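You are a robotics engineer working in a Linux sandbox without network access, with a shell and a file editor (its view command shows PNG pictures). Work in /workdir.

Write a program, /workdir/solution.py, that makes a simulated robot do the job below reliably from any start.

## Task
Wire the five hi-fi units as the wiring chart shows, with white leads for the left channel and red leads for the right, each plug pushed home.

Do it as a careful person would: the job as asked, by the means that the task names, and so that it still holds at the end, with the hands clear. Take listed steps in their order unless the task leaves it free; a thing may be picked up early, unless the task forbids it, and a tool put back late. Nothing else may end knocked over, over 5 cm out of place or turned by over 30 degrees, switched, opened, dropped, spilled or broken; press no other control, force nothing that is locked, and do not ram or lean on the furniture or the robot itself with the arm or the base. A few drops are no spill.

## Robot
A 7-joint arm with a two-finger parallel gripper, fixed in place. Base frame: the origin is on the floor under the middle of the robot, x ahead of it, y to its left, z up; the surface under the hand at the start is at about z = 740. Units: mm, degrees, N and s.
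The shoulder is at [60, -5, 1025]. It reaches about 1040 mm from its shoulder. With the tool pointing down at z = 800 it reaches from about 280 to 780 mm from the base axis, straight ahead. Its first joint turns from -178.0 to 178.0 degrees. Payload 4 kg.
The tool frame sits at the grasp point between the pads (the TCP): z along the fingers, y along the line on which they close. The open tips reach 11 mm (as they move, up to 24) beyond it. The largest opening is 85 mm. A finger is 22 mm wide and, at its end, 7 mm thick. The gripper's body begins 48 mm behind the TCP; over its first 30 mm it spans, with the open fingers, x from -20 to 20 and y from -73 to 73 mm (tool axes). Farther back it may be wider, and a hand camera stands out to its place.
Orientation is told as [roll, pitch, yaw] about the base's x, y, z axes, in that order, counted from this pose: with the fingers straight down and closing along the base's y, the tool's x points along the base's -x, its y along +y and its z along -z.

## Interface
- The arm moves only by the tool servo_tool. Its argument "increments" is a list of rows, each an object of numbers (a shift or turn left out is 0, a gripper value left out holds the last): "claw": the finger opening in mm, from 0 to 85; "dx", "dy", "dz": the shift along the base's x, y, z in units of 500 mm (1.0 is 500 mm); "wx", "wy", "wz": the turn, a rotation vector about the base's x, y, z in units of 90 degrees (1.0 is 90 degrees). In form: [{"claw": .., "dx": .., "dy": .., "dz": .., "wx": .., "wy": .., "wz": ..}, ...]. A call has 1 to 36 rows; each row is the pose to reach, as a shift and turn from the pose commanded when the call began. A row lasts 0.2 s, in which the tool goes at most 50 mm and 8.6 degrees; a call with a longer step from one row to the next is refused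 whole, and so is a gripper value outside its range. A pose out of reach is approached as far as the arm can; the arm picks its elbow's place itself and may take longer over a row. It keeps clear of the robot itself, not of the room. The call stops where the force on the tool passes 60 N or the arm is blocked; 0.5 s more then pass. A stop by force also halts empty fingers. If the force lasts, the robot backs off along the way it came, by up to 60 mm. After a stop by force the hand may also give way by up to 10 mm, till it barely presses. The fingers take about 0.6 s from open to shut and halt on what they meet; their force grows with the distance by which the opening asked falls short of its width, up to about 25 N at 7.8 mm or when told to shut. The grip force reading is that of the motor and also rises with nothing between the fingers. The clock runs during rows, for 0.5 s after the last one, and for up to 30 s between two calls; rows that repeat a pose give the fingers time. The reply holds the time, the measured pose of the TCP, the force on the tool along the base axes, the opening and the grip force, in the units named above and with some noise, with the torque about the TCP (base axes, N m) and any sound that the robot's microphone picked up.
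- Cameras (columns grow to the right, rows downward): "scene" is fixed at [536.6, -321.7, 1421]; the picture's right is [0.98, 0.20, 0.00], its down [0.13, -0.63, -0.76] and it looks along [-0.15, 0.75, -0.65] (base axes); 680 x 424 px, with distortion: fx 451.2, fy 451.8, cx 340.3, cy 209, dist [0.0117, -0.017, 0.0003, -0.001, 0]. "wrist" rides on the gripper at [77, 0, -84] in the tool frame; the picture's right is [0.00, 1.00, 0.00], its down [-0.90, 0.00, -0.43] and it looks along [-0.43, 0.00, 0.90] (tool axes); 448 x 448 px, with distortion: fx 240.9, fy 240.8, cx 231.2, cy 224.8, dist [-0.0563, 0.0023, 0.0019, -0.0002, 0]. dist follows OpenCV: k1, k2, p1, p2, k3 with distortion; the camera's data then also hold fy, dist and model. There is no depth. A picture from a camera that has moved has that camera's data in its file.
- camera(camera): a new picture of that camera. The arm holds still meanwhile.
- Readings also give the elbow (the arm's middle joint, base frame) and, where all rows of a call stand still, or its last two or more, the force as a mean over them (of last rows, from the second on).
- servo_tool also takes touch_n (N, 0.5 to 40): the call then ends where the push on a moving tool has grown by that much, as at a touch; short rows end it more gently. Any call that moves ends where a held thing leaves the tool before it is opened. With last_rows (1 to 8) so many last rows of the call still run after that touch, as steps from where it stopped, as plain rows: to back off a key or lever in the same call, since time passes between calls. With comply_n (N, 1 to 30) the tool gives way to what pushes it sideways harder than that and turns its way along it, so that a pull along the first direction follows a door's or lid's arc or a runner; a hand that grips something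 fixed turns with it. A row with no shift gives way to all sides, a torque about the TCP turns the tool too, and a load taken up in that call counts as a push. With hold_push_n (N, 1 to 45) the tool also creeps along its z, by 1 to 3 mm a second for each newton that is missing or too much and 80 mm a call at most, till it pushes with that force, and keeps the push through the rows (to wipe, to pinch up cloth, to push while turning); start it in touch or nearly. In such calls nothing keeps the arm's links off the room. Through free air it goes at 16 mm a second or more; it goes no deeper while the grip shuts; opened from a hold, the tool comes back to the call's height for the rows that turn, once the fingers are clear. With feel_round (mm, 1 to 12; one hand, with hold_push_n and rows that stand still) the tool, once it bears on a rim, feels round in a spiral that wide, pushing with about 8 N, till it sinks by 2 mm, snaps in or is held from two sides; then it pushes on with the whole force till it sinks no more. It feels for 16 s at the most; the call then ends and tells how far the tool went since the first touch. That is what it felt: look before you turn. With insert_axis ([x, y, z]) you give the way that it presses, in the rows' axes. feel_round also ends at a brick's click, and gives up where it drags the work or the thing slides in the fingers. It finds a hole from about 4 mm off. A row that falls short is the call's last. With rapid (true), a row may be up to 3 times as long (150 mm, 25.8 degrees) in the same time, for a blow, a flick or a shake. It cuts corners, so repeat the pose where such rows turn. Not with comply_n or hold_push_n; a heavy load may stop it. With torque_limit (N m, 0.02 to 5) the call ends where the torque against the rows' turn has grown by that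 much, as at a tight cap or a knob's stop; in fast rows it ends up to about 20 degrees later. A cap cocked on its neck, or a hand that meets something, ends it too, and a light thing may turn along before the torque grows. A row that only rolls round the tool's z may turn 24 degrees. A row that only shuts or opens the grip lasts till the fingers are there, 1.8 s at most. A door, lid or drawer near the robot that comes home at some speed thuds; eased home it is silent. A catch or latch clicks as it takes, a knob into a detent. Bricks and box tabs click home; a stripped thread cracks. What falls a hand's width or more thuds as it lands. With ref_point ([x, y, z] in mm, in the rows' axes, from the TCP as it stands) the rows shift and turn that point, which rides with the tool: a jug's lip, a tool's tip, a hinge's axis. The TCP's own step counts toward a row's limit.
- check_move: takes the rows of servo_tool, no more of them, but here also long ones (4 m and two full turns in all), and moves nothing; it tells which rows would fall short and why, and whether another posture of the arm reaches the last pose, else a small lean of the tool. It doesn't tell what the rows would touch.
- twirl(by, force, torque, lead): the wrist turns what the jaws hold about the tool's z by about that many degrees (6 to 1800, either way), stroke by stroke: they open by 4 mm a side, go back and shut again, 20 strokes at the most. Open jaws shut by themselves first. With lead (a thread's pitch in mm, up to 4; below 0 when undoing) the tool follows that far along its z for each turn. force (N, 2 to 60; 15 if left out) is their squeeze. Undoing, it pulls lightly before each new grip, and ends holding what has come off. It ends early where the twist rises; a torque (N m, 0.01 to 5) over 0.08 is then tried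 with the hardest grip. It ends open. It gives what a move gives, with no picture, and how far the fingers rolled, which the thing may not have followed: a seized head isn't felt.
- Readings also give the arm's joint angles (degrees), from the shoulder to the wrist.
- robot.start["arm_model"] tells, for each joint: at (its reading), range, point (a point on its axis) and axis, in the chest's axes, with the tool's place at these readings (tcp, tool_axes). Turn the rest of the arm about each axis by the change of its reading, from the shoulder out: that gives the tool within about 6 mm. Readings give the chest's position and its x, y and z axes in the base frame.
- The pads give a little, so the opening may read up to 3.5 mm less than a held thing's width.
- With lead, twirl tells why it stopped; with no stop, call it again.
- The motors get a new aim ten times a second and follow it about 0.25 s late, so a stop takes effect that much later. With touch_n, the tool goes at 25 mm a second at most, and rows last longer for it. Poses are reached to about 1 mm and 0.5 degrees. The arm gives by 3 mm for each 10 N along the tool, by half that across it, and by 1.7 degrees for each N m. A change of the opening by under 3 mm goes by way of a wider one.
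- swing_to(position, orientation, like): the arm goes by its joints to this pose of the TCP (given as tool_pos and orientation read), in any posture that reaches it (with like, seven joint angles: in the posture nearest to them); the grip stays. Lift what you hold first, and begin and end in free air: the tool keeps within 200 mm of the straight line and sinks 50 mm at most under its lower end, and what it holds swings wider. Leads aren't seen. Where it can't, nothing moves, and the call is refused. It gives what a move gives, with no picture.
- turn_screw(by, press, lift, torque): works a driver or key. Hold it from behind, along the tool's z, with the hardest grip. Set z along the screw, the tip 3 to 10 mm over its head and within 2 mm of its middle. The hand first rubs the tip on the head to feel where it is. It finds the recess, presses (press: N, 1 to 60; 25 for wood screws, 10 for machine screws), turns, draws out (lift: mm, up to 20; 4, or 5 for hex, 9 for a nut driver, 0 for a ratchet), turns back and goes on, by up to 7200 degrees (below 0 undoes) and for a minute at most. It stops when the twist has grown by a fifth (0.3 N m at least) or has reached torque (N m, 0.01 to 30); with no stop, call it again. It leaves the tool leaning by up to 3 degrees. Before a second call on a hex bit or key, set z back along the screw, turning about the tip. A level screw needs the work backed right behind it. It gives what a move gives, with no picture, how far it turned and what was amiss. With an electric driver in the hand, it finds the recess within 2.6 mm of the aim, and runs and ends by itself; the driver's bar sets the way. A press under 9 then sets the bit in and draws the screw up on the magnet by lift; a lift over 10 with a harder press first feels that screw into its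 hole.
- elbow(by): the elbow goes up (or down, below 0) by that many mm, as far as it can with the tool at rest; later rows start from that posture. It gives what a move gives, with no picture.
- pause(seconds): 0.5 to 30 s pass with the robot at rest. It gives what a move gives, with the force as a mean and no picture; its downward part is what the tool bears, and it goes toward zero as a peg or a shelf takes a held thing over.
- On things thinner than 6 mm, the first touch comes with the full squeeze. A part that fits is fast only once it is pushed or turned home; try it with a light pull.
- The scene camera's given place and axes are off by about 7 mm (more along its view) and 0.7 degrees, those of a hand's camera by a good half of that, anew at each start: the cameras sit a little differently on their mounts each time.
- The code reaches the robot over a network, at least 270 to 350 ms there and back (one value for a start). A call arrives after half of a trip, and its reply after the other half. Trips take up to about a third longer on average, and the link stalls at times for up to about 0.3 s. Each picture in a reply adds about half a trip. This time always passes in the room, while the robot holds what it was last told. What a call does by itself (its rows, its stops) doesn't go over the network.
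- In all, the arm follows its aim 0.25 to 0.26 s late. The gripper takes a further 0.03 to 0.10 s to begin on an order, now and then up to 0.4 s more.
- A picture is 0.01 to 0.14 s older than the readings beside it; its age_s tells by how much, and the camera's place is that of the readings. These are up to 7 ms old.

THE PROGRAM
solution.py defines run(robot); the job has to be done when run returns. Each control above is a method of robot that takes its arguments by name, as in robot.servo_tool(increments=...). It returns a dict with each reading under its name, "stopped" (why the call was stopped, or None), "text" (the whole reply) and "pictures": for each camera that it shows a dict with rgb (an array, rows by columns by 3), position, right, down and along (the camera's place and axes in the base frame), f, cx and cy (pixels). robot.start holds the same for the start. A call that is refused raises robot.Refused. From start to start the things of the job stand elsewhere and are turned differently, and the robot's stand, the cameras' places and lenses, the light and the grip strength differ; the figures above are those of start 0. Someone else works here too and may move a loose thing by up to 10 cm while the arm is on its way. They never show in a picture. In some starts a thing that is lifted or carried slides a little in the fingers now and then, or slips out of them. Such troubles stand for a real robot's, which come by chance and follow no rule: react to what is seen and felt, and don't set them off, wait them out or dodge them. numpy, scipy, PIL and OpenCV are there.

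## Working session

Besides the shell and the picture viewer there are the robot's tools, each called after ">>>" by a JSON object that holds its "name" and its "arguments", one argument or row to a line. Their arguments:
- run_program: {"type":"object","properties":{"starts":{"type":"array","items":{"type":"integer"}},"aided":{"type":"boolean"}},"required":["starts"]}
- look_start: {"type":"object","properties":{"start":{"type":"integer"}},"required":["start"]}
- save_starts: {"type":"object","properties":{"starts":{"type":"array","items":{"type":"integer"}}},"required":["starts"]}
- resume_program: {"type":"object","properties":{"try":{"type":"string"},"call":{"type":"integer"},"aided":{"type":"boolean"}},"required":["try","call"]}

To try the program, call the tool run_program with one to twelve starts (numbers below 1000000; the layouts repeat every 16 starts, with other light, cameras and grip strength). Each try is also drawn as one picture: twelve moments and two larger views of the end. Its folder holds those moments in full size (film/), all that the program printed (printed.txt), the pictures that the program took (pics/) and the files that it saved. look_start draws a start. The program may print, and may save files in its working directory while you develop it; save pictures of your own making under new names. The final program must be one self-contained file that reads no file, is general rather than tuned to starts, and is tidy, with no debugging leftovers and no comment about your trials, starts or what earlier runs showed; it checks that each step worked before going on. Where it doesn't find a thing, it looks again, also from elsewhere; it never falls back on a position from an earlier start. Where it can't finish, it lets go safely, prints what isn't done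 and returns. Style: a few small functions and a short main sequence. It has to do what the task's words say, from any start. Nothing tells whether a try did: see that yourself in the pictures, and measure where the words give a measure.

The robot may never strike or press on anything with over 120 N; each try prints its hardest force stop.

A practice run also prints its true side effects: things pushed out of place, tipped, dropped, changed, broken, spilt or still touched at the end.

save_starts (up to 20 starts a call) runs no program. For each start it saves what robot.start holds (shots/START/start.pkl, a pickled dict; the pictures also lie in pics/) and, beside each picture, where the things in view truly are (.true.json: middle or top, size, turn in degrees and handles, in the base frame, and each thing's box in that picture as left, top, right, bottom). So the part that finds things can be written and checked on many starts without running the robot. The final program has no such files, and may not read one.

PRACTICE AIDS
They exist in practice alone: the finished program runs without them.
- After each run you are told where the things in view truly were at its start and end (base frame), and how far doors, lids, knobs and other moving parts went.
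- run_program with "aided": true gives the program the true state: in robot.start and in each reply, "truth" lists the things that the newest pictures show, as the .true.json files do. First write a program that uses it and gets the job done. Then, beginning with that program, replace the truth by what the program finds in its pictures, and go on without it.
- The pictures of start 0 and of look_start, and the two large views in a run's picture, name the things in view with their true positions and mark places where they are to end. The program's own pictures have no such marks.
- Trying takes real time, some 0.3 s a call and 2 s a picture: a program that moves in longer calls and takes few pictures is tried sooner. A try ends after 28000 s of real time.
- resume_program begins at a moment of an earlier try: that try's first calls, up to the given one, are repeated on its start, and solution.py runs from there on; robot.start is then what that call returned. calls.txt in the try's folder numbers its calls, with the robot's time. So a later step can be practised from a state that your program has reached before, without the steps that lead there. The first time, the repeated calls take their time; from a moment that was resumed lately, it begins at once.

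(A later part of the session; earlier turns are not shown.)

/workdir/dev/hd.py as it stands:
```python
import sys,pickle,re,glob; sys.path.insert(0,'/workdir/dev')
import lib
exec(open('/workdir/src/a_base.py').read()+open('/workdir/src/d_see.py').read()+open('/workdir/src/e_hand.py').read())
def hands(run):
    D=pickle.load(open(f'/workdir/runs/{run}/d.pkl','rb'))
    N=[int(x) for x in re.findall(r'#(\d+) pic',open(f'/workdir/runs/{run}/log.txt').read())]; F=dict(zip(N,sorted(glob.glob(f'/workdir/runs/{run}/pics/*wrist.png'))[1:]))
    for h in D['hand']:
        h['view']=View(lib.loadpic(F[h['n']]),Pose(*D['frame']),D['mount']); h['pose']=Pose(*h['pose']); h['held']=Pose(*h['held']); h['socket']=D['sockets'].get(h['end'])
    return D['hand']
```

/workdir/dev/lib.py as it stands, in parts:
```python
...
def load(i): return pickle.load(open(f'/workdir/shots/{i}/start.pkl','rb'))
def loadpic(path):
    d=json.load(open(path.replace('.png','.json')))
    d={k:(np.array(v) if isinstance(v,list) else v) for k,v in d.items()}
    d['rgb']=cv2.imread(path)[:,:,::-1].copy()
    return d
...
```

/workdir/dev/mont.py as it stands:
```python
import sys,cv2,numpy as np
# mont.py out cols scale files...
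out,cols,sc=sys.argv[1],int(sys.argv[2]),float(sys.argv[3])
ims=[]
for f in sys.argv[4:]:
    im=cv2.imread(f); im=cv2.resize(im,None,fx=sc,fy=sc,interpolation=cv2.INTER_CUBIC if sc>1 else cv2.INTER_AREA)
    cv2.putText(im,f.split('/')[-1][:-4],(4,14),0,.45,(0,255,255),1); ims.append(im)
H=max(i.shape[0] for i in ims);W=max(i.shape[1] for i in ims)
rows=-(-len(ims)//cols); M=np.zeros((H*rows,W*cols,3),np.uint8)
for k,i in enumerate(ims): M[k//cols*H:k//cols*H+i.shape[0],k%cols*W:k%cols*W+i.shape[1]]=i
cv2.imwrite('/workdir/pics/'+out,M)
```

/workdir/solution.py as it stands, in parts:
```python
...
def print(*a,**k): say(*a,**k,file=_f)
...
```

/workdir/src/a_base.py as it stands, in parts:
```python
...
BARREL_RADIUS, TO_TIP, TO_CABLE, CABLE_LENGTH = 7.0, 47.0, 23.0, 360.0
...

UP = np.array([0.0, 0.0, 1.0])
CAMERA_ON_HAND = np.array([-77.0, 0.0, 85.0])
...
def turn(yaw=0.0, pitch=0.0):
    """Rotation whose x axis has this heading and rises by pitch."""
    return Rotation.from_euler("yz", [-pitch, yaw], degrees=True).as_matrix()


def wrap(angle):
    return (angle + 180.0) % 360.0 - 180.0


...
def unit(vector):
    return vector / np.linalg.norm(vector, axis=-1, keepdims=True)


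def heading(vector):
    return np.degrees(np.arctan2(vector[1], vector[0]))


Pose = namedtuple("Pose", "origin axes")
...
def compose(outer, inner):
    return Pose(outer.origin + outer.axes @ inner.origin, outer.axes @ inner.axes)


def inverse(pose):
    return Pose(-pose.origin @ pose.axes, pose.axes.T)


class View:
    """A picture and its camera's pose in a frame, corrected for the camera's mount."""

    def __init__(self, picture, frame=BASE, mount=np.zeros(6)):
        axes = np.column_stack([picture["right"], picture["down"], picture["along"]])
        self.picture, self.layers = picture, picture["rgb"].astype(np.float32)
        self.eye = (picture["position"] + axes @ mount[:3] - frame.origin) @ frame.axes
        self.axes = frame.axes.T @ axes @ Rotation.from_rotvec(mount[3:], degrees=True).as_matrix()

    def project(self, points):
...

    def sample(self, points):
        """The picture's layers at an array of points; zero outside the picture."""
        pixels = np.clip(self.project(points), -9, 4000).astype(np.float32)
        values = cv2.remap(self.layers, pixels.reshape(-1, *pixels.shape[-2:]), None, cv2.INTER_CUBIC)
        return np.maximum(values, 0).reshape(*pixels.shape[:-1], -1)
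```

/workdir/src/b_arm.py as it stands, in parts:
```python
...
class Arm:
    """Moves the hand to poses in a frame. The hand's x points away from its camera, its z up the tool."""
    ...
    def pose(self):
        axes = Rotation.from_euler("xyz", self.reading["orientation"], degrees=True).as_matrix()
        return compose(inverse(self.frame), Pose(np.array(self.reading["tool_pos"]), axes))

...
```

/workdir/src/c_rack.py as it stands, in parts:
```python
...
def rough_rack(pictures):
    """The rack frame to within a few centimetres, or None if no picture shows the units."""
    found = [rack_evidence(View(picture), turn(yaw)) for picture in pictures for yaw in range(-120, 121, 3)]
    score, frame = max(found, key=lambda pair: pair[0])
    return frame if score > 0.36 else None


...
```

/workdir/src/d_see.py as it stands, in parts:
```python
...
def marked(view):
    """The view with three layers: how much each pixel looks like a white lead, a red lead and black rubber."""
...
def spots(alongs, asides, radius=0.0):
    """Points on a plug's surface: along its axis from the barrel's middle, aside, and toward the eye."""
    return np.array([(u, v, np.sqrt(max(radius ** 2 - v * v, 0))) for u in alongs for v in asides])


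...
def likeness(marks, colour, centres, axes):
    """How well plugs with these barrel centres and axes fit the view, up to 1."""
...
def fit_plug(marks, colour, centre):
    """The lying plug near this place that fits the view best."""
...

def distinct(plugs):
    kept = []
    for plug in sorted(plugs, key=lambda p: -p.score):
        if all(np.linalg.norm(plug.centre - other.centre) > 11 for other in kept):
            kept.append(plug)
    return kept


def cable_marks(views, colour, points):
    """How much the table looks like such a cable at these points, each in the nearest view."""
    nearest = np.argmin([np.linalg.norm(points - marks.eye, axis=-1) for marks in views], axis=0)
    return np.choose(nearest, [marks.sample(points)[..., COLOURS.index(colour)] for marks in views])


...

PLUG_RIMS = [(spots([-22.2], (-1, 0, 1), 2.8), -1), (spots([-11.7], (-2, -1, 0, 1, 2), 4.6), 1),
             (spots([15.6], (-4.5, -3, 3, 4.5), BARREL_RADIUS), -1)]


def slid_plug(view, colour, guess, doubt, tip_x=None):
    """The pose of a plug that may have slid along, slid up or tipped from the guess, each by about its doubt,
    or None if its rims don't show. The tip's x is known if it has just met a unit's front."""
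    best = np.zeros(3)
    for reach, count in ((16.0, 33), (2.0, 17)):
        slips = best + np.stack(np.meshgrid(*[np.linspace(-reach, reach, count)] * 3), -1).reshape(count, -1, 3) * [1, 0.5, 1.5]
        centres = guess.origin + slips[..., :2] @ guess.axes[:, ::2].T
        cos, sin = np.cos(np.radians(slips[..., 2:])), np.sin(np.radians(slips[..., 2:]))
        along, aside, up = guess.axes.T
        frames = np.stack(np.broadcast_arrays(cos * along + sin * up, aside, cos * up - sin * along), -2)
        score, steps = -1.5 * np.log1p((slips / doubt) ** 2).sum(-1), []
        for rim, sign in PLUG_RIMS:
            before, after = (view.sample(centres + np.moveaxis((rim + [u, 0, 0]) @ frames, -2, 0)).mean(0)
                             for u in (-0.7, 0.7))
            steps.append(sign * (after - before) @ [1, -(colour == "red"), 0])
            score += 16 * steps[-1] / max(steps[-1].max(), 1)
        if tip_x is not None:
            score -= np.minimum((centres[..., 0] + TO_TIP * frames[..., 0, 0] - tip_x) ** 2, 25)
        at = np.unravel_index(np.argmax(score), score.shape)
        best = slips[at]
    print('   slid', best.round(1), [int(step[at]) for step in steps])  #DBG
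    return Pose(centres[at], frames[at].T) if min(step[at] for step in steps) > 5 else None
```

```bash
cd /workdir && cat > dev/run_x.py <<'E'
def run(robot):
    rng=np.random.default_rng(0)
    arm=Arm(robot)
    arm.frame = rough_rack(list(robot.start["pictures"].values()))
    goal=compose(arm.frame,Pose(np.array([-150,0,960.]),turn()))
    b=heading(goal.origin-[60,0,0]); tw=wrap(heading(goal.axes[:,0])-b)
    t=robot.start['time_s']
    r=robot.swing_to(position=goal.origin.tolist(),orientation=Rotation.from_matrix(goal.axes).as_euler("xyz",degrees=True).tolist(),like=[float(x) for x in [b-38,35,-58,100,-150,-62,tw-27]])
    print(r['text'], goal.origin)
    cmd=goal.origin.copy(); R=goal.axes.copy()
    def go(d,n,rest,w=(0,0,0)):
        nonlocal cmd,R
        rows=[dict(zip(('dx','dy','dz','wx','wy','wz'),map(float,[*(d*(k+1)/n/500),*(np.array(w)*(k+1)/n/90)]))) for k in range(n)]
        rows+=rows[-1:]*rest
        r=robot.servo_tool(increments=rows); cmd=cmd+d; R=Rotation.from_rotvec(w,degrees=True).as_matrix()@R
        Rm=Rotation.from_euler('xyz',r['orientation'],degrees=True).as_matrix()
        print('t',r['time_s'],'d',d.round(1),n,rest,'err',(np.array(r['tool_pos'])-cmd).round(1),Rotation.from_matrix(Rm@R.T).as_rotvec(degrees=True).round(1),[int(q) for q in r['joint angles']])
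    go(np.array([0,0,-100.]),4,3)
    c=cmd.copy()
    for s,n,rest in [(0,1,2)]*2+[(0.2,1,2)]*4+[(1,1,2)]*6+[(5,2,2)]*4+[(50,4,0)]*3+[(50,4,2)]*3+[(50,4,4)]*3+[(50,10,2)]*3:
        d=c+s*unit(rng.normal(size=3)*[1,1,.5])-cmd
        go(d,n,rest)
        if s==50: go(np.zeros(3),1,2)
E
cat src/a_base.py src/b_arm.py src/c_rack.py dev/run_x.py > solution.py
```

```text
(no output)
```

>>> {"name": "run_program", "arguments": {
  "starts": [1]
}}

```text
start 1: the program ran to its end; ended at 87 s after 42 calls; force stops 0; side effects: none; picture: runs/012_start1/film.png
truly, at the start (base frame, mm): white jack lead middle [340.0, 245.0, 743.0]; white jack plug middle [424.0, 337.0, 747.0], turned 128.0 degrees; white jack plug middle [449.0, 306.0, 747.0], turned 128.0 degrees; red jack lead middle [430.0, 208.0, 743.0]; red jack plug middle [504.0, 308.0, 747.0], turned 134.0 degrees; red jack plug middle [532.0, 279.0, 747.0], turned 134.0 degrees; white jack lead middle [186.0, 297.0, 743.0]; white jack plug middle [265.0, 394.0, 747.0], turned 131.0 degrees; white jack plug middle [292.0, 364.0, 747.0], turned 131.0 degrees; red jack lead middle [307.0, 349.0, 743.0]; red jack plug middle [373.0, 457.0, 747.0], turned 124.0 degrees; red jack plug middle [395.0, 423.0, 747.0], turned 124.0 degrees; white jack lead middle [514.0, 149.0, 744.0]; white jack plug middle [578.0, 263.0, 747.0], turned 143.0 degrees; white jack plug middle [602.0, 227.0, 747.0], turned 144.0 degrees; red jack lead middle [540.0, 102.0, 744.0]
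truly, at the end (base frame, mm): white jack lead middle [340.0, 245.0, 743.0]; white jack plug middle [424.0, 337.0, 747.0], turned 128.0 degrees; white jack plug middle [449.0, 306.0, 747.0], turned 128.0 degrees; red jack lead middle [430.0, 208.0, 743.0]; red jack plug middle [504.0, 308.0, 747.0], turned 134.0 degrees; red jack plug middle [532.0, 279.0, 747.0], turned 134.0 degrees; white jack lead middle [186.0, 297.0, 743.0]; white jack plug middle [265.0, 394.0, 747.0], turned 131.0 degrees; white jack plug middle [292.0, 364.0, 747.0], turned 131.0 degrees; red jack lead middle [307.0, 349.0, 743.0]; red jack plug middle [373.0, 457.0, 747.0], turned 124.0 degrees; red jack plug middle [395.0, 423.0, 747.0], turned 124.0 degrees; white jack lead middle [514.0, 149.0, 744.0]; white jack plug middle [578.0, 263.0, 747.0], turned 143.0 degrees; white jack plug middle [602.0, 227.0, 747.0], turned 144.0 degrees; red jack lead middle [540.0, 102.0, 744.0]
5.2  1.6  2.3] 2 2 err [0.2 0.  0.4] [ 0.1 -0.2  0.1] [-4, 47, -55, 93, -136, -62, -18]
t 43.5 d [41.1 25.3  1.2] 4 0 err [ 0.7  0.  -1.8] [ 0.1 -0.1  0.1] [0, 52, -54, 82, -136, -67, -15]
t 44.9 d [0. 0. 0.] 1 2 err [ 0.6 -0.1 -1.4] [ 0.1 -0.2  0.1] [0, 52, -54, 83, -136, -67, -15]
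t 46.5 d [-88.5 -29.6   9.1] 4 0 err [-1.1 -1.2 -0.3] [ 0.1 -0.4 -0. ] [-6, 42, -57, 102, -138, -59, -22]
t 47.9 d [0. 0. 0.] 1 2 err [-0.8 -0.7 -0.6] [ 0.1 -0.2  0.1] [-5, 42, -57, 101, -138, -59, -22]
t 49.5 d [ 1.  14.7 -5.2] 4 0 err [-0.6 -0.6 -0.7] [ 0.  -0.1  0.1] [-3, 43, -56, 100, -137, -59, -23]
t 51.0 d [0. 0. 0.] 1 2 err [-0.6 -0.7  0.3] [ 0.1 -0.2  0.1] [-3, 43, -56, 100, -137, -59, -23]
t 53.0 d [ 71.8 -56.4 -19.6] 4 2 err [-2.  -1.3 -0.5] [ 0.1 -0.2  0.1] [-10, 49, -55, 94, -134, -61, -13]
t 54.5 d [0. 0. 0.] 1 2 err [-2.1 -1.3 -0.4] [ 0.1 -0.2  0.1] [-10, 49, -55, 94, -134, -61, -13]
t 56.5 d [-39.    3.5  40.3] 4 2 err [ 0.6 -0.7 -0.1] [ 0.1 -0.2  0.1] [-12, 43, -59, 97, -138, -63, -14]
t 58.0 d [0. 0. 0.] 1 2 err [ 0.6 -0.8 -0.2] [ 0.1 -0.2  0.1] [-12, 43, -59, 97, -138, -63, -14]
t 60.0 d [-26.4  65.4 -39.2] 4 2 err [-0.4  0.2 -0.1] [ 0.1 -0.2  0.1] [0, 46, -55, 99, -135, -58, -25]
t 61.5 d [0. 0. 0.] 1 2 err [-0.4  0.2  0. ] [ 0.1 -0.2  0.1] [0, 46, -55, 99, -135, -58, -25]
t 63.9 d [78.7  4.6 18.2] 4 4 err [ 0.2 -1.7  0.3] [ 0.1 -0.2  0.1] [0, 51, -54, 83, -136, -67, -15]
t 65.4 d [0. 0. 0.] 1 2 err [ 0.2 -1.7  0.4] [ 0.1 -0.2  0.1] [0, 51, -54, 83, -136, -67, -15]
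t 67.8 d [-87.4 -30.5   0.1] 4 4 err [ 0.4 -0.9 -0.2] [ 0.1 -0.2  0.1] [-5, 43, -58, 102, -137, -59, -23]
t 69.2 d [0. 0. 0.] 1 2 err [ 0.4 -0.9 -0.2] [ 0.1 -0.2  0.1] [-5, 43, -58, 102, -137, -59, -23]
t 71.6 d [ 83.1 -21.9  22.9] 4 4 err [ 0.3  0.  -0.2] [ 0.1 -0.2  0.1] [-8, 47, -57, 87, -137, -68, -11]
t 73.0 d [0. 0. 0.] 1 2 err [ 0.4  0.1 -0.2] [ 0.1 -0.2  0.1] [-8, 47, -57, 87, -137, -68, -11]
t 76.3 d [-76.3  -0.6 -15.5] 10 2 err [ 0.3 -0.4 -0.3] [ 0.1 -0.2  0.1] [-9, 42, -58, 102, -138, -59, -20]
t 77.7 d [0. 0. 0.] 1 2 err [ 0.4 -0.4 -0.3] [ 0.1 -0.2  0.1] [-9, 42, -58, 102, -138, -59, -20]
t 81.0 d [ 43.8  71.3 -12.7] 10 2 err [-0.4 -0.  -1.1] [ 0.  -0.1  0.1] [2, 49, -54, 88, -136, -64, -21]
t 82.5 d [0. 0. 0.] 1 2 err [-0.4 -0.  -1. ] [ 0.1 -0.2  0.1] [2, 49, -54, 88, -136, -64, -21]
t 85.7 d [-35.7 -70.5 -32.1] 10 2 err [-0.9 -0.  -0.2] [ 0.1 -0.2  0.1] [-7, 47, -54, 104, -133, -54, -23]
t 87.1 d [0. 0. 0.] 1 2 err [-0.9  0.1 -0.3] [ 0.1 -0.2  0.1] [-7, 47, -54, 104, -133, -54, -23]
```

```bash
cd /workdir && head -36 runs/012_start1/printed.txt | cut -c1-200
```

```text
time_s: 15.9
tool_pos: [489.7, 218.0, 960.6]
orientation: [-0.1, -0.2, 45.1]
contact_force: [1.0, 0.1, 0.0]
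torque: [-0.02, 0.01, 0.02]
finger_gap: 85.1
gripper_force: 0.0
joint angles: [-6.9, 40.8, -60.8, 85.3, -143.7, -75.0, -12.2]
elbow: [326.5, -45.6, 1348.0]
chest position: [0.2, 0.1, 1024.9]
chest axes: [[1.0, 0.0, 0.0], [0.0, 1.0, 0.0], [0.0, 0.0, 1.0]] [489.31789258 217.78888861 960.        ]
t 18.1 d [   0.    0. -100.] 4 3 err [ 0.1 -1.   1. ] [ 0.1 -0.2  0.1] [-5, 47, -56, 94, -136, -62, -18]
t 19.6 d [0. 0. 0.] 1 2 err [ 0.1 -1.   1. ] [ 0.1 -0.2  0.1] [-5, 47, -56, 94, -136, -62, -18]
t 21.1 d [0. 0. 0.] 1 2 err [ 0.1 -1.   1.1] [ 0.1 -0.2  0.1] [-5, 47, -56, 94, -136, -62, -18]
t 22.5 d [ 0.2  0.1 -0. ] 1 2 err [ 0.1 -1.  -0.2] [ 0.1 -0.2  0.1] [-5, 47, -55, 94, -136, -62, -18]
t 23.9 d [-0.3 -0.2  0. ] 1 2 err [ 0.5 -0.8 -0.1] [ 0.1 -0.2  0.1] [-5, 47, -55, 94, -136, -62, -18]
t 25.3 d [-0.   0.1 -0.1] 1 2 err [0.5 0.2 0.2] [ 0.1 -0.2  0.1] [-5, 47, -55, 93, -136, -62, -18]
t 26.7 d [ 0.  -0.1  0. ] 1 2 err [0.4 0.2 0.2] [ 0.1 -0.2  0.1] [-5, 47, -55, 93, -136, -62, -18]
t 28.1 d [ 0.5  1.  -0. ] 1 2 err [0.5 0.5 0.1] [ 0.  -0.1  0.1] [-4, 48, -55, 93, -136, -62, -18]
t 29.6 d [ 0.5 -1.4  0.2] 1 2 err [0.8 0.2 0.2] [ 0.1 -0.2  0.1] [-5, 48, -55, 93, -136, -62, -18]
t 31.0 d [ 0.   0.5 -0.5] 1 2 err [ 0.3 -0.1  0.1] [ 0.1 -0.2  0.1] [-5, 48, -55, 93, -136, -62, -18]
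t 32.4 d [-1.8 -0.5  0.5] 1 2 err [ 0.2  0.5 -0.1] [ 0.1 -0.2  0.1] [-5, 47, -55, 94, -136, -62, -18]
t 33.9 d [-0.1  0.2 -0.2] 1 2 err [ 0.3  0.2 -0. ] [ 0.1 -0.2  0.1] [-5, 47, -55, 94, -136, -62, -18]
t 35.3 d [1.9 0.6 0.4] 1 2 err [-0.  -0.2 -0.6] [ 0.1 -0.2  0.1] [-5, 48, -55, 93, -136, -62, -18]
t 37.0 d [-5.1 -1.2  2.2] 2 2 err [0.3 0.4 0.3] [ 0.1 -0.2  0.1] [-5, 47, -56, 94, -136, -62, -18]
t 38.6 d [ 7.8 -2.2 -0.7] 2 2 err [-0.2  0.7 -0.4] [ 0.1 -0.2  0.1] [-5, 48, -55, 93, -136, -62, -17]
t 40.2 d [ 0.7  5.5 -1.4] 2 2 err [0.6 0.2 0.2] [ 0.  -0.1  0.1] [-4, 48, -55, 92, -136, -63, -18]
t 41.8 d [-5.2  1.6  2.3] 2 2 err [0.2 0.  0.4] [ 0.1 -0.2  0.1] [-4, 47, -55, 93, -136, -62, -18]
t 43.5 d [41.1 25.3  1.2] 4 0 err [ 0.7  0.  -1.8] [ 0.1 -0.1  0.1] [0, 52, -54, 82, -136, -67, -15]
t 44.9 d [0. 0. 0.] 1 2 err [ 0.6 -0.1 -1.4] [ 0.1 -0.2  0.1] [0, 52, -54, 83, -136, -67, -15]
t 46.5 d [-88.5 -29.6   9.1] 4 0 err [-1.1 -1.2 -0.3] [ 0.1 -0.4 -0. ] [-6, 42, -57, 102, -138, -59, -22]
t 47.9 d [0. 0. 0.] 1 2 err [-0.8 -0.7 -0.6] [ 0.1 -0.2  0.1] [-5, 42, -57, 101, -138, -59, -22]
t 49.5 d [ 1.  14.7 -5.2] 4 0 err [-0.6 -0.6 -0.7] [ 0.  -0.1  0.1] [-3, 43, -56, 100, -137, -59, -23]
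t 51.0 d [0. 0. 0.] 1 2 err [-0.6 -0.7  0.3] [ 0.1 -0.2  0.1] [-3, 43, -56, 100, -137, -59, -23]
t 53.0 d [ 71.8 -56.4 -19.6] 4 2 err [-2.  -1.3 -0.5] [ 0.1 -0.2  0.1] [-10, 49, -55, 94, -134, -61, -13]
t 54.5 d [0. 0. 0.] 1 2 err [-2.1 -1.3 -0.4] [ 0.1 -0.2  0.1] [-10, 49, -55, 94, -134, -61, -13]
```

```bash
cd /workdir && cat dev/lib.py dev/t_slid.py; ls runs/010_start7/pics | head -8; cat runs/010_start7/pics/$(ls runs/010_start7/pics | grep json | sed -n 5p) | head -c 600; echo; grep -B1 "pushed" runs/010_start*/log.txt | grep -v "^--" | sed -E 's/.*(heard: [a-z]+|gap [0-9.]+).*/\1/' | paste - - | cut -c1-120
```

```text
import numpy as np, cv2, pickle, json
def load(i): return pickle.load(open(f'/workdir/shots/{i}/start.pkl','rb'))
def loadpic(path):
    d=json.load(open(path.replace('.png','.json')))
    d={k:(np.array(v) if isinstance(v,list) else v) for k,v in d.items()}
    d['rgb']=cv2.imread(path)[:,:,::-1].copy()
    return d
def project(p,X):
    X=np.asarray(X,float)-p['position']
    z=X@p['along']; x=X@p['right']/z; y=X@p['down']/z
    k1,k2,p1,p2,k3=p['dist']; r=x*x+y*y; g=1+k1*r+k2*r*r+k3*r**3
    u=x*g+2*p1*x*y+p2*(r+2*x*x); v=y*g+p1*(r+2*y*y)+2*p2*x*y
    out=np.stack([u*p['f']+p['cx'],v*p['fy']+p['cy']],-1)
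    out[(z<=1)|(r>2.5)]=-1e4
    return out
def ray(p,uv):
    K=np.array([[p['f'],0,p['cx']],[0,p['fy'],p['cy']],[0,0,1]])
    n=cv2.undistortPoints(np.asarray(uv,float).reshape(-1,1,2),K,np.array(p['dist'],float)).reshape(-1,2)
    d=n[:,:1]*p['right']+n[:,1:]*p['down']+p['along']
    return d/np.linalg.norm(d,axis=1,keepdims=True)
def onz(p,uv,z):
    d=ray(p,uv); return p['position']+d*((z-p['position'][2])/d[:,2:])
def ortho(p,o,ex,ey,w,h,s=1.0):
    a,b=np.meshgrid(np.arange(w)*s,np.arange(h)*s)
    X=np.asarray(o,float)+a[...,None]*np.asarray(ex,float)+b[...,None]*np.asarray(ey,float)
    uv=project(p,X).astype(np.float32)
    return cv2.remap(p['rgb'],uv[...,0],uv[...,1],cv2.INTER_CUBIC)
def save(n,im): cv2.imwrite('/workdir/pics/'+n,np.ascontiguousarray(im[:,:,::-1]) if im.ndim==3 else im)
from scipy.spatial.transform import Rotation as Rot
def corr(p,m):
    m=np.array(m,float)
    A=np.c_[p['right'],p['down'],p['along']]
    B=A@Rot.from_rotvec(m[3:],degrees=True).as_matrix()
    return dict(p,position=p['position']+A@m[:3],right=B[:,0],down=B[:,1],along=B[:,2])
M5=[-0.756,-1.817,5.439,-0.04,0.409,0.387]
import sys,time; sys.path.insert(0,'/workdir/dev')
from hd import *
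for run in sys.argv[1:]:
    H=hands(run); seen=set()
    for k,h in enumerate(H):
        if h['att'] in seen: continue
        seen.add(h['att']); P=compose(h['pose'],h['held']); t=time.time()
        nxt=H[k+1] if k+1<len(H) and H[k+1]['att']==h['att'] else None
        print(h['att'],h['colour'][0],round(-17-(compose(nxt['pose'],h['held']).origin-h['socket'])[0],1) if nxt else '',end='')
        slid_plug(h['view'],h['colour'],P,(4,1,2))
    print(time.time()-t)
000_scene.json
000_scene.png
000_wrist.json
000_wrist.png
010_wrist.json
010_wrist.png
014_wrist.json
014_wrist.png
{"position": [373.0, 6.8, 890.4], "right": [0.0017, 1.0, 0.0025], "down": [0.5352, -0.003, 0.8447], "along": [0.8447, -0.0001, -0.5352], "f": 240.9, "cx": 231.2, "cy": 224.8, "fy": 240.8, "dist": [-0.0563, 0.0023, 0.0019, -0.0002, 0], "model": "radial", "age_s": 0.09}
heard: snap	runs/010_start2/log.txt:   pushed [-17.6  -0.4  -0.8] [-1.2  0.4 -1. ]
heard: snap	runs/010_start2/log.txt:   pushed [-17.5  -0.1  -0.9] [-2.6 -1.  -0.9]
heard: snap	runs/010_start2/log.txt:   pushed [-17.2  -0.   -1.5] [-1.6  1.1 -0.3]
heard: snap	runs/010_start2/log.txt:   pushed [-16.9  -0.5  -1.1] [-2.1  0.8 -0.9]
heard: snap	runs/010_start2/log.txt:   pushed [-18.1  -0.2  -1.5] [-1.9  0.  -1.4]
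heard: snap	runs/010_start2/log.txt:   pushed [-17.8  -0.1  -1.4] [-1.4 -0.3  0. ]
heard: snap	runs/010_start2/log.txt:   pushed [-17.6   0.   -0.7] [-1.  -0.3 -2.9]
heard: snap	runs/010_start2/log.txt:   pushed [-17.8  -0.3  -0.7] [-2.2 -1.3 -2.7]
heard: snap	runs/010_start2/log.txt:   pushed [-17.5  -0.2  -0.8] [-0.7  0.6 -3.6]
heard: snap	runs/010_start2/log.txt:   pushed [-17.6  -0.3  -1.1] [-2.8  0.2 -3.3]
heard: snap	runs/010_start7/log.txt:   pushed [-17.2   0.5  -0.6] [-2.5  1.4 -2.3]
heard: snap	runs/010_start7/log.txt:   pushed [-17.4   0.4  -0.7] [-1.9 -0.9 -1.3]
heard: snap	runs/010_start7/log.txt:   pushed [-16.5   0.7  -0.6] [-1.4  0.4 -2.8]
heard: snap	runs/010_start7/log.txt:   pushed [-16.5   0.5  -1.4] [-1.8  2.9 -0.9]
heard: snap	runs/010_start7/log.txt:   pushed [-17.3   0.4  -0.7] [-2.   0.6 -1.1]
heard: snap	runs/010_start7/log.txt:   pushed [-17.3   0.9  -1.1] [-1.3  0.3 -0.6]
heard: snap	runs/010_start7/log.txt:   pushed [-17.8   0.1  -0.8] [-3.6  1.5 -0.9]
heard: snap	runs/010_start7/log.txt:   pushed [-17.7   0.5  -1.4] [-1.2  2.7 -1. ]
gap 13.5	runs/010_start7/log.txt:   pushed [-10.1   0.   -3.2] [-9.8 -0.1 -1.2]
gap 14.0	runs/010_start7/log.txt:   pushed [-45.8  -0.1  -1.7] [-0.3  0.4  0.5]
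heard: snap	runs/010_start7/log.txt:   pushed [-17.6   0.6  -0.5] [-1.5  1.4 -1. ]
heard: snap	runs/010_start7/log.txt:   pushed [-17.7   0.5  -0.8] [-1.3  2.2 -3.4]
heard: snap	runs/010_start7/log.txt:   pushed [-16.5   0.7  -1. ] [-0.8  1.5 -3.5]
heard: snap	runs/010_start7/log.txt:   pushed [-17.4   0.5  -1.3] [-2.   0.6 -1.2]
heard: snap	runs/010_start7/log.txt:   pushed [-17.4   0.5  -1.1] [-1.2  0.5 -0.1]
heard: snap	runs/010_start7/log.txt:   pushed [-15.9   0.3  -0.9] [-0.5  0.7  0.5]
```

```bash
cd /workdir && cat dev/hd.py; cat > dev/t_seat.py <<'E'
import sys,pickle,glob,json,re; sys.path.insert(0,'/workdir/dev')
exec(''.join(open('/workdir/src/'+f).read() for f in ('a_base.py','b_arm.py','c_rack.py','d_see.py')))
from lib import loadpic
run=sys.argv[1]; D=pickle.load(open(f'/workdir/runs/{run}/d.pkl','rb')); frame=Pose(*D['frame'])
vs=[]
for f in sorted(glob.glob(f'/workdir/runs/{run}/pics/*wrist.png')):
    v=View(loadpic(f),frame,D['mount'])
    if abs(v.eye[0]+237)<8 and abs(v.eye[2]-1025)<8: vs.append(v)
print(len(vs))
for k in range(0,len(vs)-2,3*int(sys.argv[2])):
    views=[marked(v) for v in vs[k:k+3]]; out=[]
    for name,s in D['sockets'].items():
        m=min(views,key=lambda m:np.linalg.norm(m.eye-s))
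        xs=np.arange(-48,-10,.5); sc=likeness(m,name[2],s+[0,0,.7]+xs[None,:,None]*np.array([1.,0,0]),np.array([1.,0,0]))[0]
        out.append('%5.1f:%02d'%(xs[sc.argmax()],100*sc.max()))
    print(k//3,' '.join(out))
E
python3 dev/t_seat.py 010_start7 2; python3 dev/t_seat.py 010_start2 4
```

```text
import sys,pickle,re,glob; sys.path.insert(0,'/workdir/dev')
import lib
exec(open('/workdir/src/a_base.py').read()+open('/workdir/src/d_see.py').read()+open('/workdir/src/e_hand.py').read())
def hands(run):
    D=pickle.load(open(f'/workdir/runs/{run}/d.pkl','rb'))
    N=[int(x) for x in re.findall(r'#(\d+) pic',open(f'/workdir/runs/{run}/log.txt').read())]; F=dict(zip(N,sorted(glob.glob(f'/workdir/runs/{run}/pics/*wrist.png'))[1:]))
    for h in D['hand']:
        h['view']=View(lib.loadpic(F[h['n']]),Pose(*D['frame']),D['mount']); h['pose']=Pose(*h['pose']); h['held']=Pose(*h['held']); h['socket']=D['sockets'].get(h['end'])
    return D['hand']
60
0 -10.5:02 -10.5:15 -10.5:03 -10.5:15 -10.5:02 -10.5:16 -10.5:02 -10.5:16 -10.5:03 -10.5:17 -10.5:03 -15.0:00 -10.5:02 -10.5:15 -10.5:02 -10.5:14
2 -10.5:02 -10.5:15 -10.5:02 -10.5:15 -10.5:02 -10.5:15 -10.5:02 -10.5:15 -17.5:89 -10.5:16 -10.5:03 -48.0:00 -10.5:02 -10.5:17 -10.5:01 -19.0:96
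4 -10.5:02 -10.5:15 -10.5:02 -10.5:14 -17.5:78 -19.0:85 -10.5:01 -10.5:15 -18.0:87 -10.5:15 -10.5:02 -48.0:00 -10.5:01 -10.5:16 -10.5:01 -18.5:96
6 -18.0:95 -18.5:83 -10.5:02 -10.5:15 -18.0:78 -19.5:83 -10.5:01 -10.5:15 -18.0:97 -10.5:16 -10.5:03 -14.0:00 -10.5:01 -10.5:17 -10.5:00 -18.5:96
8 -18.5:86 -19.0:81 -10.5:02 -10.5:15 -17.5:79 -19.0:82 -10.5:01 -10.5:15 -18.0:91 -18.5:88 -10.5:02 -48.0:00 -10.5:01 -10.5:14 -18.0:90 -19.0:92
10 -18.0:94 -18.5:84 -17.5:28 -10.5:14 -18.0:75 -19.0:84 -10.5:01 -10.5:15 -18.5:87 -19.0:89 -10.5:03 -48.0:00 -10.5:01 -10.5:15 -17.5:90 -19.0:89
12 -18.0:92 -19.0:82 -10.5:00 -18.5:82 -17.5:78 -19.0:81 -10.5:00 -19.5:85 -18.5:84 -19.0:86 -10.5:03 -15.0:00 -10.5:01 -10.5:15 -17.5:91 -19.0:92
14 -18.0:93 -19.0:82 -10.5:01 -19.0:86 -18.5:78 -19.0:81 -18.0:83 -19.5:80 -19.0:91 -19.0:88 -10.5:02 -48.0:03 -10.5:01 -10.5:15 -18.0:93 -18.5:94
16 -18.5:94 -18.5:83 -10.5:01 -19.0:86 -18.0:79 -19.0:82 -18.0:82 -19.0:88 -18.5:84 -19.0:88 -18.5:89 -48.0:03 -18.0:88 -10.5:13 -18.5:93 -18.5:95
18 -18.5:94 -18.5:84 -10.5:01 -18.5:82 -18.0:79 -18.5:80 -18.0:86 -18.5:86 -18.5:92 -18.5:88 -18.5:91 -48.0:02 -17.5:88 -10.5:14 -18.0:93 -18.5:95
92
0 -10.5:05 -10.5:16 -10.5:05 -10.5:17 -10.5:05 -10.5:16 -10.5:07 -10.5:19 -10.5:07 -10.5:19 -10.5:06 -48.0:00 -10.5:05 -10.5:18 -10.5:06 -10.5:17
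4 -19.0:89 -10.5:15 -10.5:06 -10.5:17 -10.5:05 -10.5:19 -10.5:07 -10.5:19 -18.5:91 -10.5:18 -10.5:05 -48.0:00 -10.5:04 -10.5:16 -10.5:03 -18.5:88
8 -19.0:90 -19.5:83 -10.5:05 -10.5:18 -18.5:34 -19.0:86 -10.5:03 -10.5:18 -18.5:90 -18.5:88 -10.5:04 -14.5:00 -10.5:04 -10.5:17 -10.5:03 -18.5:87
12 -19.0:84 -18.5:77 -18.5:94 -19.0:82 -18.5:76 -19.0:83 -10.5:03 -10.5:18 -18.0:86 -18.5:87 -10.5:04 -48.0:00 -10.5:03 -10.5:15 -18.0:74 -18.5:87
16 -18.5:84 -18.5:81 -18.5:93 -19.0:84 -48.0:04 -18.5:45 -10.5:04 -10.5:14 -18.5:50 -18.5:87 -48.0:00 -48.0:00 -10.5:03 -10.5:16 -18.0:76 -19.0:89
20 -18.5:87 -18.5:82 -18.5:92 -18.5:84 -18.5:71 -19.0:81 -10.5:04 -10.5:20 -19.0:87 -19.0:82 -10.5:05 -48.0:00 -10.5:03 -10.5:16 -18.5:74 -18.5:89
24 -18.5:89 -18.5:78 -18.5:88 -18.5:83 -18.5:75 -18.5:84 -10.5:04 -10.5:18 -19.0:90 -19.0:86 -10.5:05 -48.0:00 -10.5:04 -10.5:17 -18.0:78 -18.5:89
28 -18.5:90 -18.5:80 -18.0:91 -19.0:83 -18.5:68 -18.5:85 -10.5:03 -10.5:18 -18.5:87 -19.0:89 -10.5:05 -48.0:00 -10.5:04 -10.5:17 -18.5:78 -19.0:88
```

```bash
cd /workdir && for s in 2 7; do grep -E "^MOVE|TROUBLE|landing|touch|tow " runs/010_start$s/log.txt | cut -c1-100 | tr '\n' ' ' | sed 's/MOVE/\nMOVE/g' | sed -E "s/\('[^)]*\)//; s/ +/ /g" | head -24; done; python3 dev/mont.py m.png 2 1.0 runs/010_start2/s00.jpg runs/010_start2/s03.jpg runs/010_start2/s06.jpg runs/010_start2/s08.jpg runs/010_start2/s10.jpg runs/010_start2/s12.jpg
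```

```text
MOVE 0 red [-150. -287.] -14 0.81 -285 landing [ 0. 0. 0. 23.] pin 0.013 touch 0.5 [ 0.2 0.7 -0.5] 
MOVE 1 white [-147. 282.] -11 0.88 291 landing [ 0. 0. 0. 23.] pin 0.0 touch -0.1 [-0.6 -0.1 -0.5] 
MOVE 2 white [-68. 355.] 21 0.73 48 tow (np.float32(0.049539648), 17, np.float64(39.00000000000023)) [-165. 309. 743.] [-290. 129. touch 0.4 [0.9 0.6 0.2] 
MOVE 3 white [-110. -13.] -3 0.81 -12 landing [ 0. 0. 0. 23.] pin 0.0 touch -0.1 [-0.6 -0.4 1.1] 
MOVE 4 white [-121. 97.] 8 0.79 108 landing [-0. 0. 0. 23.] pin 0.0 touch -0.0 [0.8 0.2 1.2] 
MOVE 5 red [-76. 58.] -3 0.72 78 landing [-0. 0. 0. 23.] pin 0.0 touch 0.1 [-0.2 0. -0.4] 
MOVE 6 red [-86. 226.] 18 0.79 261 landing [ 0. 0. 0. 23.] pin 0.0 touch 0.1 [ 0.7 -0.2 0.6] 
MOVE 7 red [-88. -86.] -11 0.78 -42 landing [ 0.21 -19. -2. 23. ] pin 0.169 touch 0.2 [-1.5 0.1 2.6] 
MOVE 8 white [ -91. -209.] 0 0.81 -255 landing [ 0.33 -31. 0. 23. ] pin 0.112 touch -0.0 [ 0.7 -0.3 -0.4] 
MOVE 9 white [-64. 179.] 24 0.76 200 landing [ 0.57 -31. -6. 23. ] pin 0.129 touch -0.0 [-0.2 0.5 0.4] 
MOVE 10 red [-48. 2.] -3 0.76 170 landing [ 0.91 -70. 3. 23. ] pin 0.31 touch -0.0 [0.2 1.3 0.8] 
MOVE 11 white [-136. -11.] -93 0.53 -195 tow (np.float32(-0.033795096), 5, np.float64(-99.00000000000006)) [-128. 36. 743.] [-258. 36 touch 0.4 [0.2 0.5 0.7] 
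MOVE 12 white [-273. -6.] -132 0.88 -195 tow (np.float64(0.017411905961128016), 8, np.float64(44.999695289767715)) [-230. 40. 743.] [-2 touch 0.2 [0. 0.1 1.5] 
MOVE 13 white [-273. -6.] -132 0.88 -195 tow (np.float32(0.02193851), 14, np.float64(43.00030471023234)) [-225. 69. 743.] [-290. 69. touch 0.3 [0.2 1. 0.1] 
MOVE 14 white [-273. -6.] -132 0.88 -195 tow (np.float32(0.04413106), 20, np.float64(-2.029446268519024)) [-206. 90. 743.] [-290. 90. touch 3.9 [-0.8 -0.2 1.6] TROUBLE the fingers came down on something 
MOVE 15 white [-273. -6.] -132 0.88 -195 tow (np.float32(0.07886695), 23, np.float64(-1.0009148740873997)) [-209. 105. 743.] [-290. 105 touch 0.1 [-0.4 -0.4 0.4] 
MOVE 16 white [-273. -6.] -132 0.88 -195 tow (np.float32(0.11011764), 33, np.float64(-28.0)) [-153. 86. 743.] [-283. 86. 743.] touch 2.4 [0.9 0.7 0. ] TROUBLE the fingers came down on something 
MOVE 17 white [-273. -6.] -132 0.88 -195 tow (np.float32(0.108098015), 22, np.float64(0.9616312267025648)) [-212. 104. 743.] [-290. 104 touch 4.0 [ 0.4 -0.2 0.5] TROUBLE the fingers came down on something 
MOVE 18 white [-273. -6.] -132 0.88 -195 tow (np.float32(0.12287663), 34, np.float64(-31.000304710232257)) [-148. 85. 743.] [-278. 85 touch 4.2 [0.1 0.1 1.1] TROUBLE the fingers came down on something 
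MOVE 19 white [-273. -6.] -132 0.88 -195 tow (np.float32(0.10473347), 34, np.float64(-30.0024399113489)) [-151. 86. 743.] [-281. 86. touch 4.0 [-0.5 1.2 1.4] TROUBLE the fingers came down on something 
MOVE 20 white [-273. -6.] -132 0.88 -195 tow (np.float32(0.12692), 35, np.float64(-31.000304710232257)) [-148. 84. 743.] [-278. 84. touch 4.2 [-0.1 -0.2 0.8] TROUBLE the fingers came down on something 
MOVE 21 white [-273. -6.] -132 0.88 -195 tow (np.float32(0.11299467), 33, np.float64(-21.99756008865114)) [-153. 85. 743.] [-283. 85. touch 3.9 [-0.2 0.1 1.9] TROUBLE the fingers came down on something 
MOVE 22 white [-273. -6.] -132 0.88 -195 tow (np.float32(0.13630936), 37, np.float64(-35.000304710232385)) [-139. 78. 743.] [-269. 78 touch 4.2 [ 0.5 -1.2 0. ] TROUBLE the fingers came down on something 

MOVE 0 white [-86. -24.] 5 0.86 -14 landing [-0. 0. 0. 23.] pin 0.0 touch 0.1 [0. 0.1 0. ] 
MOVE 1 red [-165. -294.] 16 0.91 -287 landing [-0. 0. 0. 23.] pin 0.0 touch 0.3 [-0.6 0.1 0.1] 
MOVE 2 white [-122. 98.] -3 0.84 105 landing [-0. 0. 0. 23.] pin 0.0 touch -0.0 [-0.2 0.2 -0.2] 
MOVE 3 red [-124. 62.] -5 0.67 75 landing [ 0.2 16. 0. 23. ] pin 0.0 touch 0.2 [-0.4 1.1 0.9] 
MOVE 4 white [-96. 278.] -21 0.89 288 landing [ 0. 0. 0. 23.] pin 0.0 touch 0.3 [ 0.3 -0.7 -0.4] 
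MOVE 5 red [-79. 225.] 0 0.78 258 landing [ 0. 0. 0. 23.] pin 0.0 touch 0.3 [-0.2 0.9 1.3] 
MOVE 6 white [ -80. -217.] -9 0.84 -257 landing [ 0. 0. 0. 23.] pin 0.0 touch -0.1 [-0.2 0.4 0.2] 
MOVE 7 red [ -69. -108.] -3 0.78 -44 landing [ 0.15 -18. 0. 23. ] pin 0.074 touch 0.1 [ 0.3 -0.6 0.3] 
MOVE 8 white [-54. 171.] 12 0.78 197 landing [ 0.59 -39. -4. 23. ] pin 0.083 touch -0.0 [0.8 0.2 0.7] 
MOVE 9 red [-100. -29.] -45 0.75 167 landing [ 0.44 -22. -1. 15. ] pin 0.086 touch 0.4 [-0.3 -0.5 0.4] TROUBLE the plug did not go in 
MOVE 10 red [-137. 172.] 34 0.86 167 landing [ 0.13 1. -2. 23. ] pin 0.102 touch 0.4 [-0.5 -0.4 0.7] 
MOVE 11 red [-68. 202.] -6 0.77 15 landing [ 0.18 -27. 5. 23. ] pin 0.399 touch 0.2 [-0.1 0.4 0.1] 
MOVE 12 white [-35. 333.] 6 0.78 45 landing [-0. 0. 0. 23.] pin 0.0 touch -0.1 [ 0.1 -0.3 -0.5] 
MOVE 13 red [-172. -245.] 72 0.89 -136 landing [ 0.13 -17. 0. 23. ] pin 0.058 touch -0.0 [-0.6 -0.6 1. ] 
MOVE 14 white [ -50. -175.] 21 0.81 -106 landing [ 0.15 -13. 0. 23. ] pin 0.043 touch 0.2 [-0.4 0. 1. ] 
MOVE 15 white [-67. -81.] -42 0.83 -197 landing [ 0. 0. 0. 23.] pin 0.216 touch 0.1 [ 0.4 -0. 1.7] 
MOVE 16 red [-95. 59.] -76 0.46 -227 tow (np.float32(0.17165084), 37, np.float64(40.9996952897678)) [-91. 210. 743.] [-221. 210. 743 touch 8.0 [1. 0.4 2.7] TROUBLE the fingers came down on something 
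MOVE 17 red [-95. 59.] -76 0.48 -227 tow (np.float32(0.12682925), 32, np.float64(53.00091487408747)) [-111. 193. 743.] [-241. 193. touch 4.4 [0.7 0.7 2.1] TROUBLE the fingers came down on something 
MOVE 18 red [-95. 59.] -77 0.45 -227 tow (np.float32(0.13437876), 22, np.float64(51.99969528976766)) [-118. 184. 743.] [-248. 184. touch 3.9 [0.7 0.3 1. ] TROUBLE the fingers came down on something 
MOVE 19 red [-95. 59.] -75 0.45 -227 tow (np.float32(0.09493713), 14, np.float64(119.05977000947834)) [-157. 120. 743.] [-287. 120. TROUBLE a pose is out of reach 
```

View /workdir/pics/m.png

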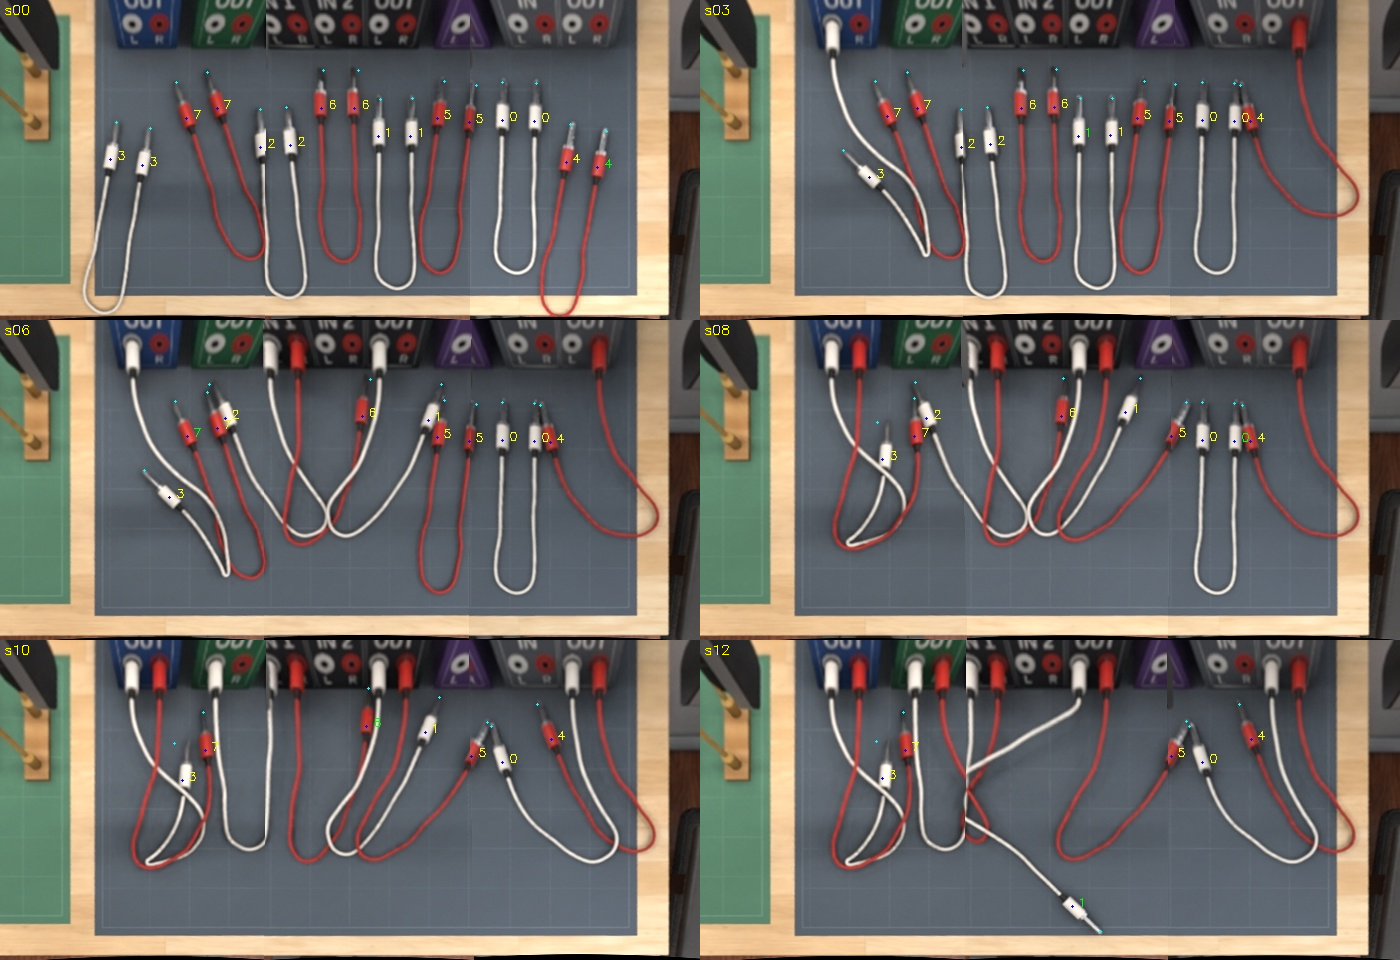

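```bash
cd /workdir && cp -r src src_v1 && python3 - <<'E'
import re
a=open('src/a_base.py').read()
a=a.replace('''def inverse(pose):
    return Pose(-pose.origin @ pose.axes, pose.axes.T)
''','''def inverse(pose):
    return Pose(-pose.origin @ pose.axes, pose.axes.T)


def spin(start, end):
    return Rotation.from_matrix(end.axes @ start.axes.T).as_rotvec(degrees=True)


def between(start, end, share):
    axes = Rotation.from_rotvec(share * spin(start, end), degrees=True).as_matrix() @ start.axes
    return Pose(start.origin + share * (end.origin - start.origin), axes)
''')
a=a.replace('''UP = np.array([0.0, 0.0, 1.0])''','''AHEAD, LEFT, UP = np.eye(3)''')
a=a.replace('''    def sample(self, points):''','''    def shows(self, points):
        pixels = self.project(points)
        return ((pixels > 2) & (pixels < np.array(self.layers.shape[1::-1]) - 3)).all(-1)

    def sample(self, points):''')
open('src/a_base.py','w').write(a)

d=open('src/d_see.py').read()
d=d.replace('''    """How much the table looks like such a cable at these points, each in the nearest view."""
    nearest = np.argmin([np.linalg.norm(points - marks.eye, axis=-1) for marks in views], axis=0)
''','''    """How much the table looks like such a cable at these points, each in the nearest view that shows it."""
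    nearest = np.argmax([marks.shows(points) / np.linalg.norm(points - marks.eye, axis=-1) for marks in views], axis=0)
''')
d=d.replace('''def distinct(plugs):''','''def find_again(views, plug):
    """The plug, if the views show even a part of it about where it was; else the same with no score."""
    best = max((fit_plug(marks, plug.colour, plug.centre) for marks in views), key=lambda p: p.score)
    return best if best.score > 0.3 and best.axis @ plug.axis > 0.8 else plug._replace(score=0.0)


def seat_depth(views, colour, socket):
    """The x of the barrel that sits in this socket, or None if the views show none."""
    depths = np.arange(-40, -10, 0.5)
    scores = np.max([likeness(marks, colour, socket + np.outer(depths, AHEAD), AHEAD) for marks in views], axis=0)
    return depths[np.argmax(scores)] if scores.max() > 0.4 else None


def distinct(plugs):''')
i=d.index('def slid_plug')
d=d[:i]+'''def slid_plug(view, colour, guess, tip_x=None):
    """The pose of a held plug that may have slid along, slid up or tipped from the guess, as its rims show it.
    The tip's x is known if it has just met a unit's front."""
    best, doubt = np.zeros(3), (4, 1, 2) if tip_x is None else (4, 3, 5)
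    for reach, count in ((16.0, 33), (2.0, 17)):
        offsets = np.stack(np.meshgrid(*[np.linspace(-reach, reach, count)] * 3), -1).reshape(count, -1, 3)
        slips = best + offsets * [1, 0.5, 1.5]
        centres = guess.origin + slips[..., :2] @ guess.axes[:, ::2].T
        cos, sin = np.cos(np.radians(slips[..., 2:])), np.sin(np.radians(slips[..., 2:]))
        along, aside, up = guess.axes.T
        frames = np.stack(np.broadcast_arrays(cos * along + sin * up, aside, cos * up - sin * along), -2)
        score, steps = -1.5 * np.log1p((slips / doubt) ** 2).sum(-1), []
        for rim, sign, power in PLUG_RIMS:
            before, after = (view.sample(centres + np.moveaxis((rim + [u, 0, 0]) @ frames, -2, 0)).mean(0)
                             for u in (-0.7, 0.7))
            before, after = (rgb[..., 0] - rgb[..., 1] if colour == "red" else 255 * (rgb[..., 0] / 255) ** power
                             for rgb in (before, after))
            steps.append(sign * (after - before))
            score += 16 * steps[-1] / max(steps[-1].max(), 10)
        if tip_x is not None:
            score -= np.minimum((centres[..., 0] + TO_TIP * frames[..., 0, 0] - tip_x) ** 2, 25)
        at = np.unravel_index(np.argmax(score), score.shape)
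        best = slips[at]
    print('   slid', best.round(1), [int(step[at]) for step in steps])  #DBG
    return Pose(centres[at], frames[at].T) if sum(step[at] > 5 for step in steps) > 1 else guess


'''
d=d.replace('''PLUG_RIMS = [(spots([-22.2], (-1, 0, 1), 2.8), -1), (spots([-11.7], (-2, -1, 0, 1, 2), 4.6), 1),
             (spots([15.6], (-4.5, -3, 3, 4.5), BARREL_RADIUS), -1)]''','''PLUG_RIMS = [(spots([-22.2], (-1, 0, 1), 2.8), -1, 1), (spots([-11.7], (-2, -1, 0, 1, 2), 4.6), 1, 1),
             (spots([15.6], (-4.5, -3, 3, 4.5), BARREL_RADIUS), -1, 3)]''')
open('src/d_see.py','w').write(d)
E
sed -i 's/slid_plug(h\[.view.\],h\[.colour.\],P,(4,1,2))/slid_plug(h["view"],h["colour"],P)/' dev/t_slid.py
python3 dev/t_slid.py 010_start2 010_start7
```

```text
0 r 0.6   slid [ 0.8 -0.1  0.4] [49, 39, 29]
1 w 0.5   slid [ 0.8 -0.1  0. ] [91, 67, 54]
3 w 0.2   slid [ 0.5 -0.1  0.4] [91, 72, 35]
4 w -0.1   slid [ 0.5 -0.2 -0.4] [90, 72, 38]
5 r 1.1   slid [1.5 0.1 0.4] [42, 36, 35]
6 r 0.8   slid [1.5 0.  1.1] [41, 35, 43]
7 r 0.6   slid [ 0.8 -0.2  0.4] [48, 32, 37]
8 w 0.8   slid [ 1.5 -0.1  0. ] [87, 66, 30]
9 w 0.5   slid [ 1.2 -0.2  0. ] [83, 61, 53]
10 r 0.6   slid [0.2 0.1 0. ] [21, 1, 43]
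0.29508209228515625
0 w 0.2   slid [ 0.5 -0.2  0. ] [103, 72, 25]
1 r 0.4   slid [ 0.8 -0.4 -0.4] [43, 30, 29]
2 w -0.5   slid [-1.  -0.1 -0.8] [108, 71, 35]
3 r -0.5   slid [-0.8  0.   0.4] [41, 35, 36]
4 w 0.3   slid [ 0.5 -0.4  0. ] [89, 66, 36]
5 r 0.3   slid [ 0.2 -0.2  0. ] [43, 34, 40]
6 w 0.8   slid [ 0.8 -0.2 -0.4] [96, 69, 28]
7 r 0.7   slid [ 1.8  0.  -0.4] [32, 21, 30]
8 w -6.9   slid [11.   4.8 24. ] [53, 23, 29]
9 r    slid [ 0.  -0.1  0.4] [33, 27, 38]
10 r 0.6   slid [ 0.   0.1 -0.4] [38, 31, 37]
11 r 0.7   slid [ 0.2 -0.1 -0.4] [38, 31, 33]
12 w -0.5   slid [ 0.  -0.4  0.4] [88, 59, 20]
13 r 0.4   slid [0.8 0.  0.4] [39, 26, 37]
14 w 0.4   slid [ 0.5 -0.2  0. ] [111, 58, 40]
15 w -1.1   slid [-1.  -0.4 -0.4] [117, 84, 29]
0.23773956298828125
```

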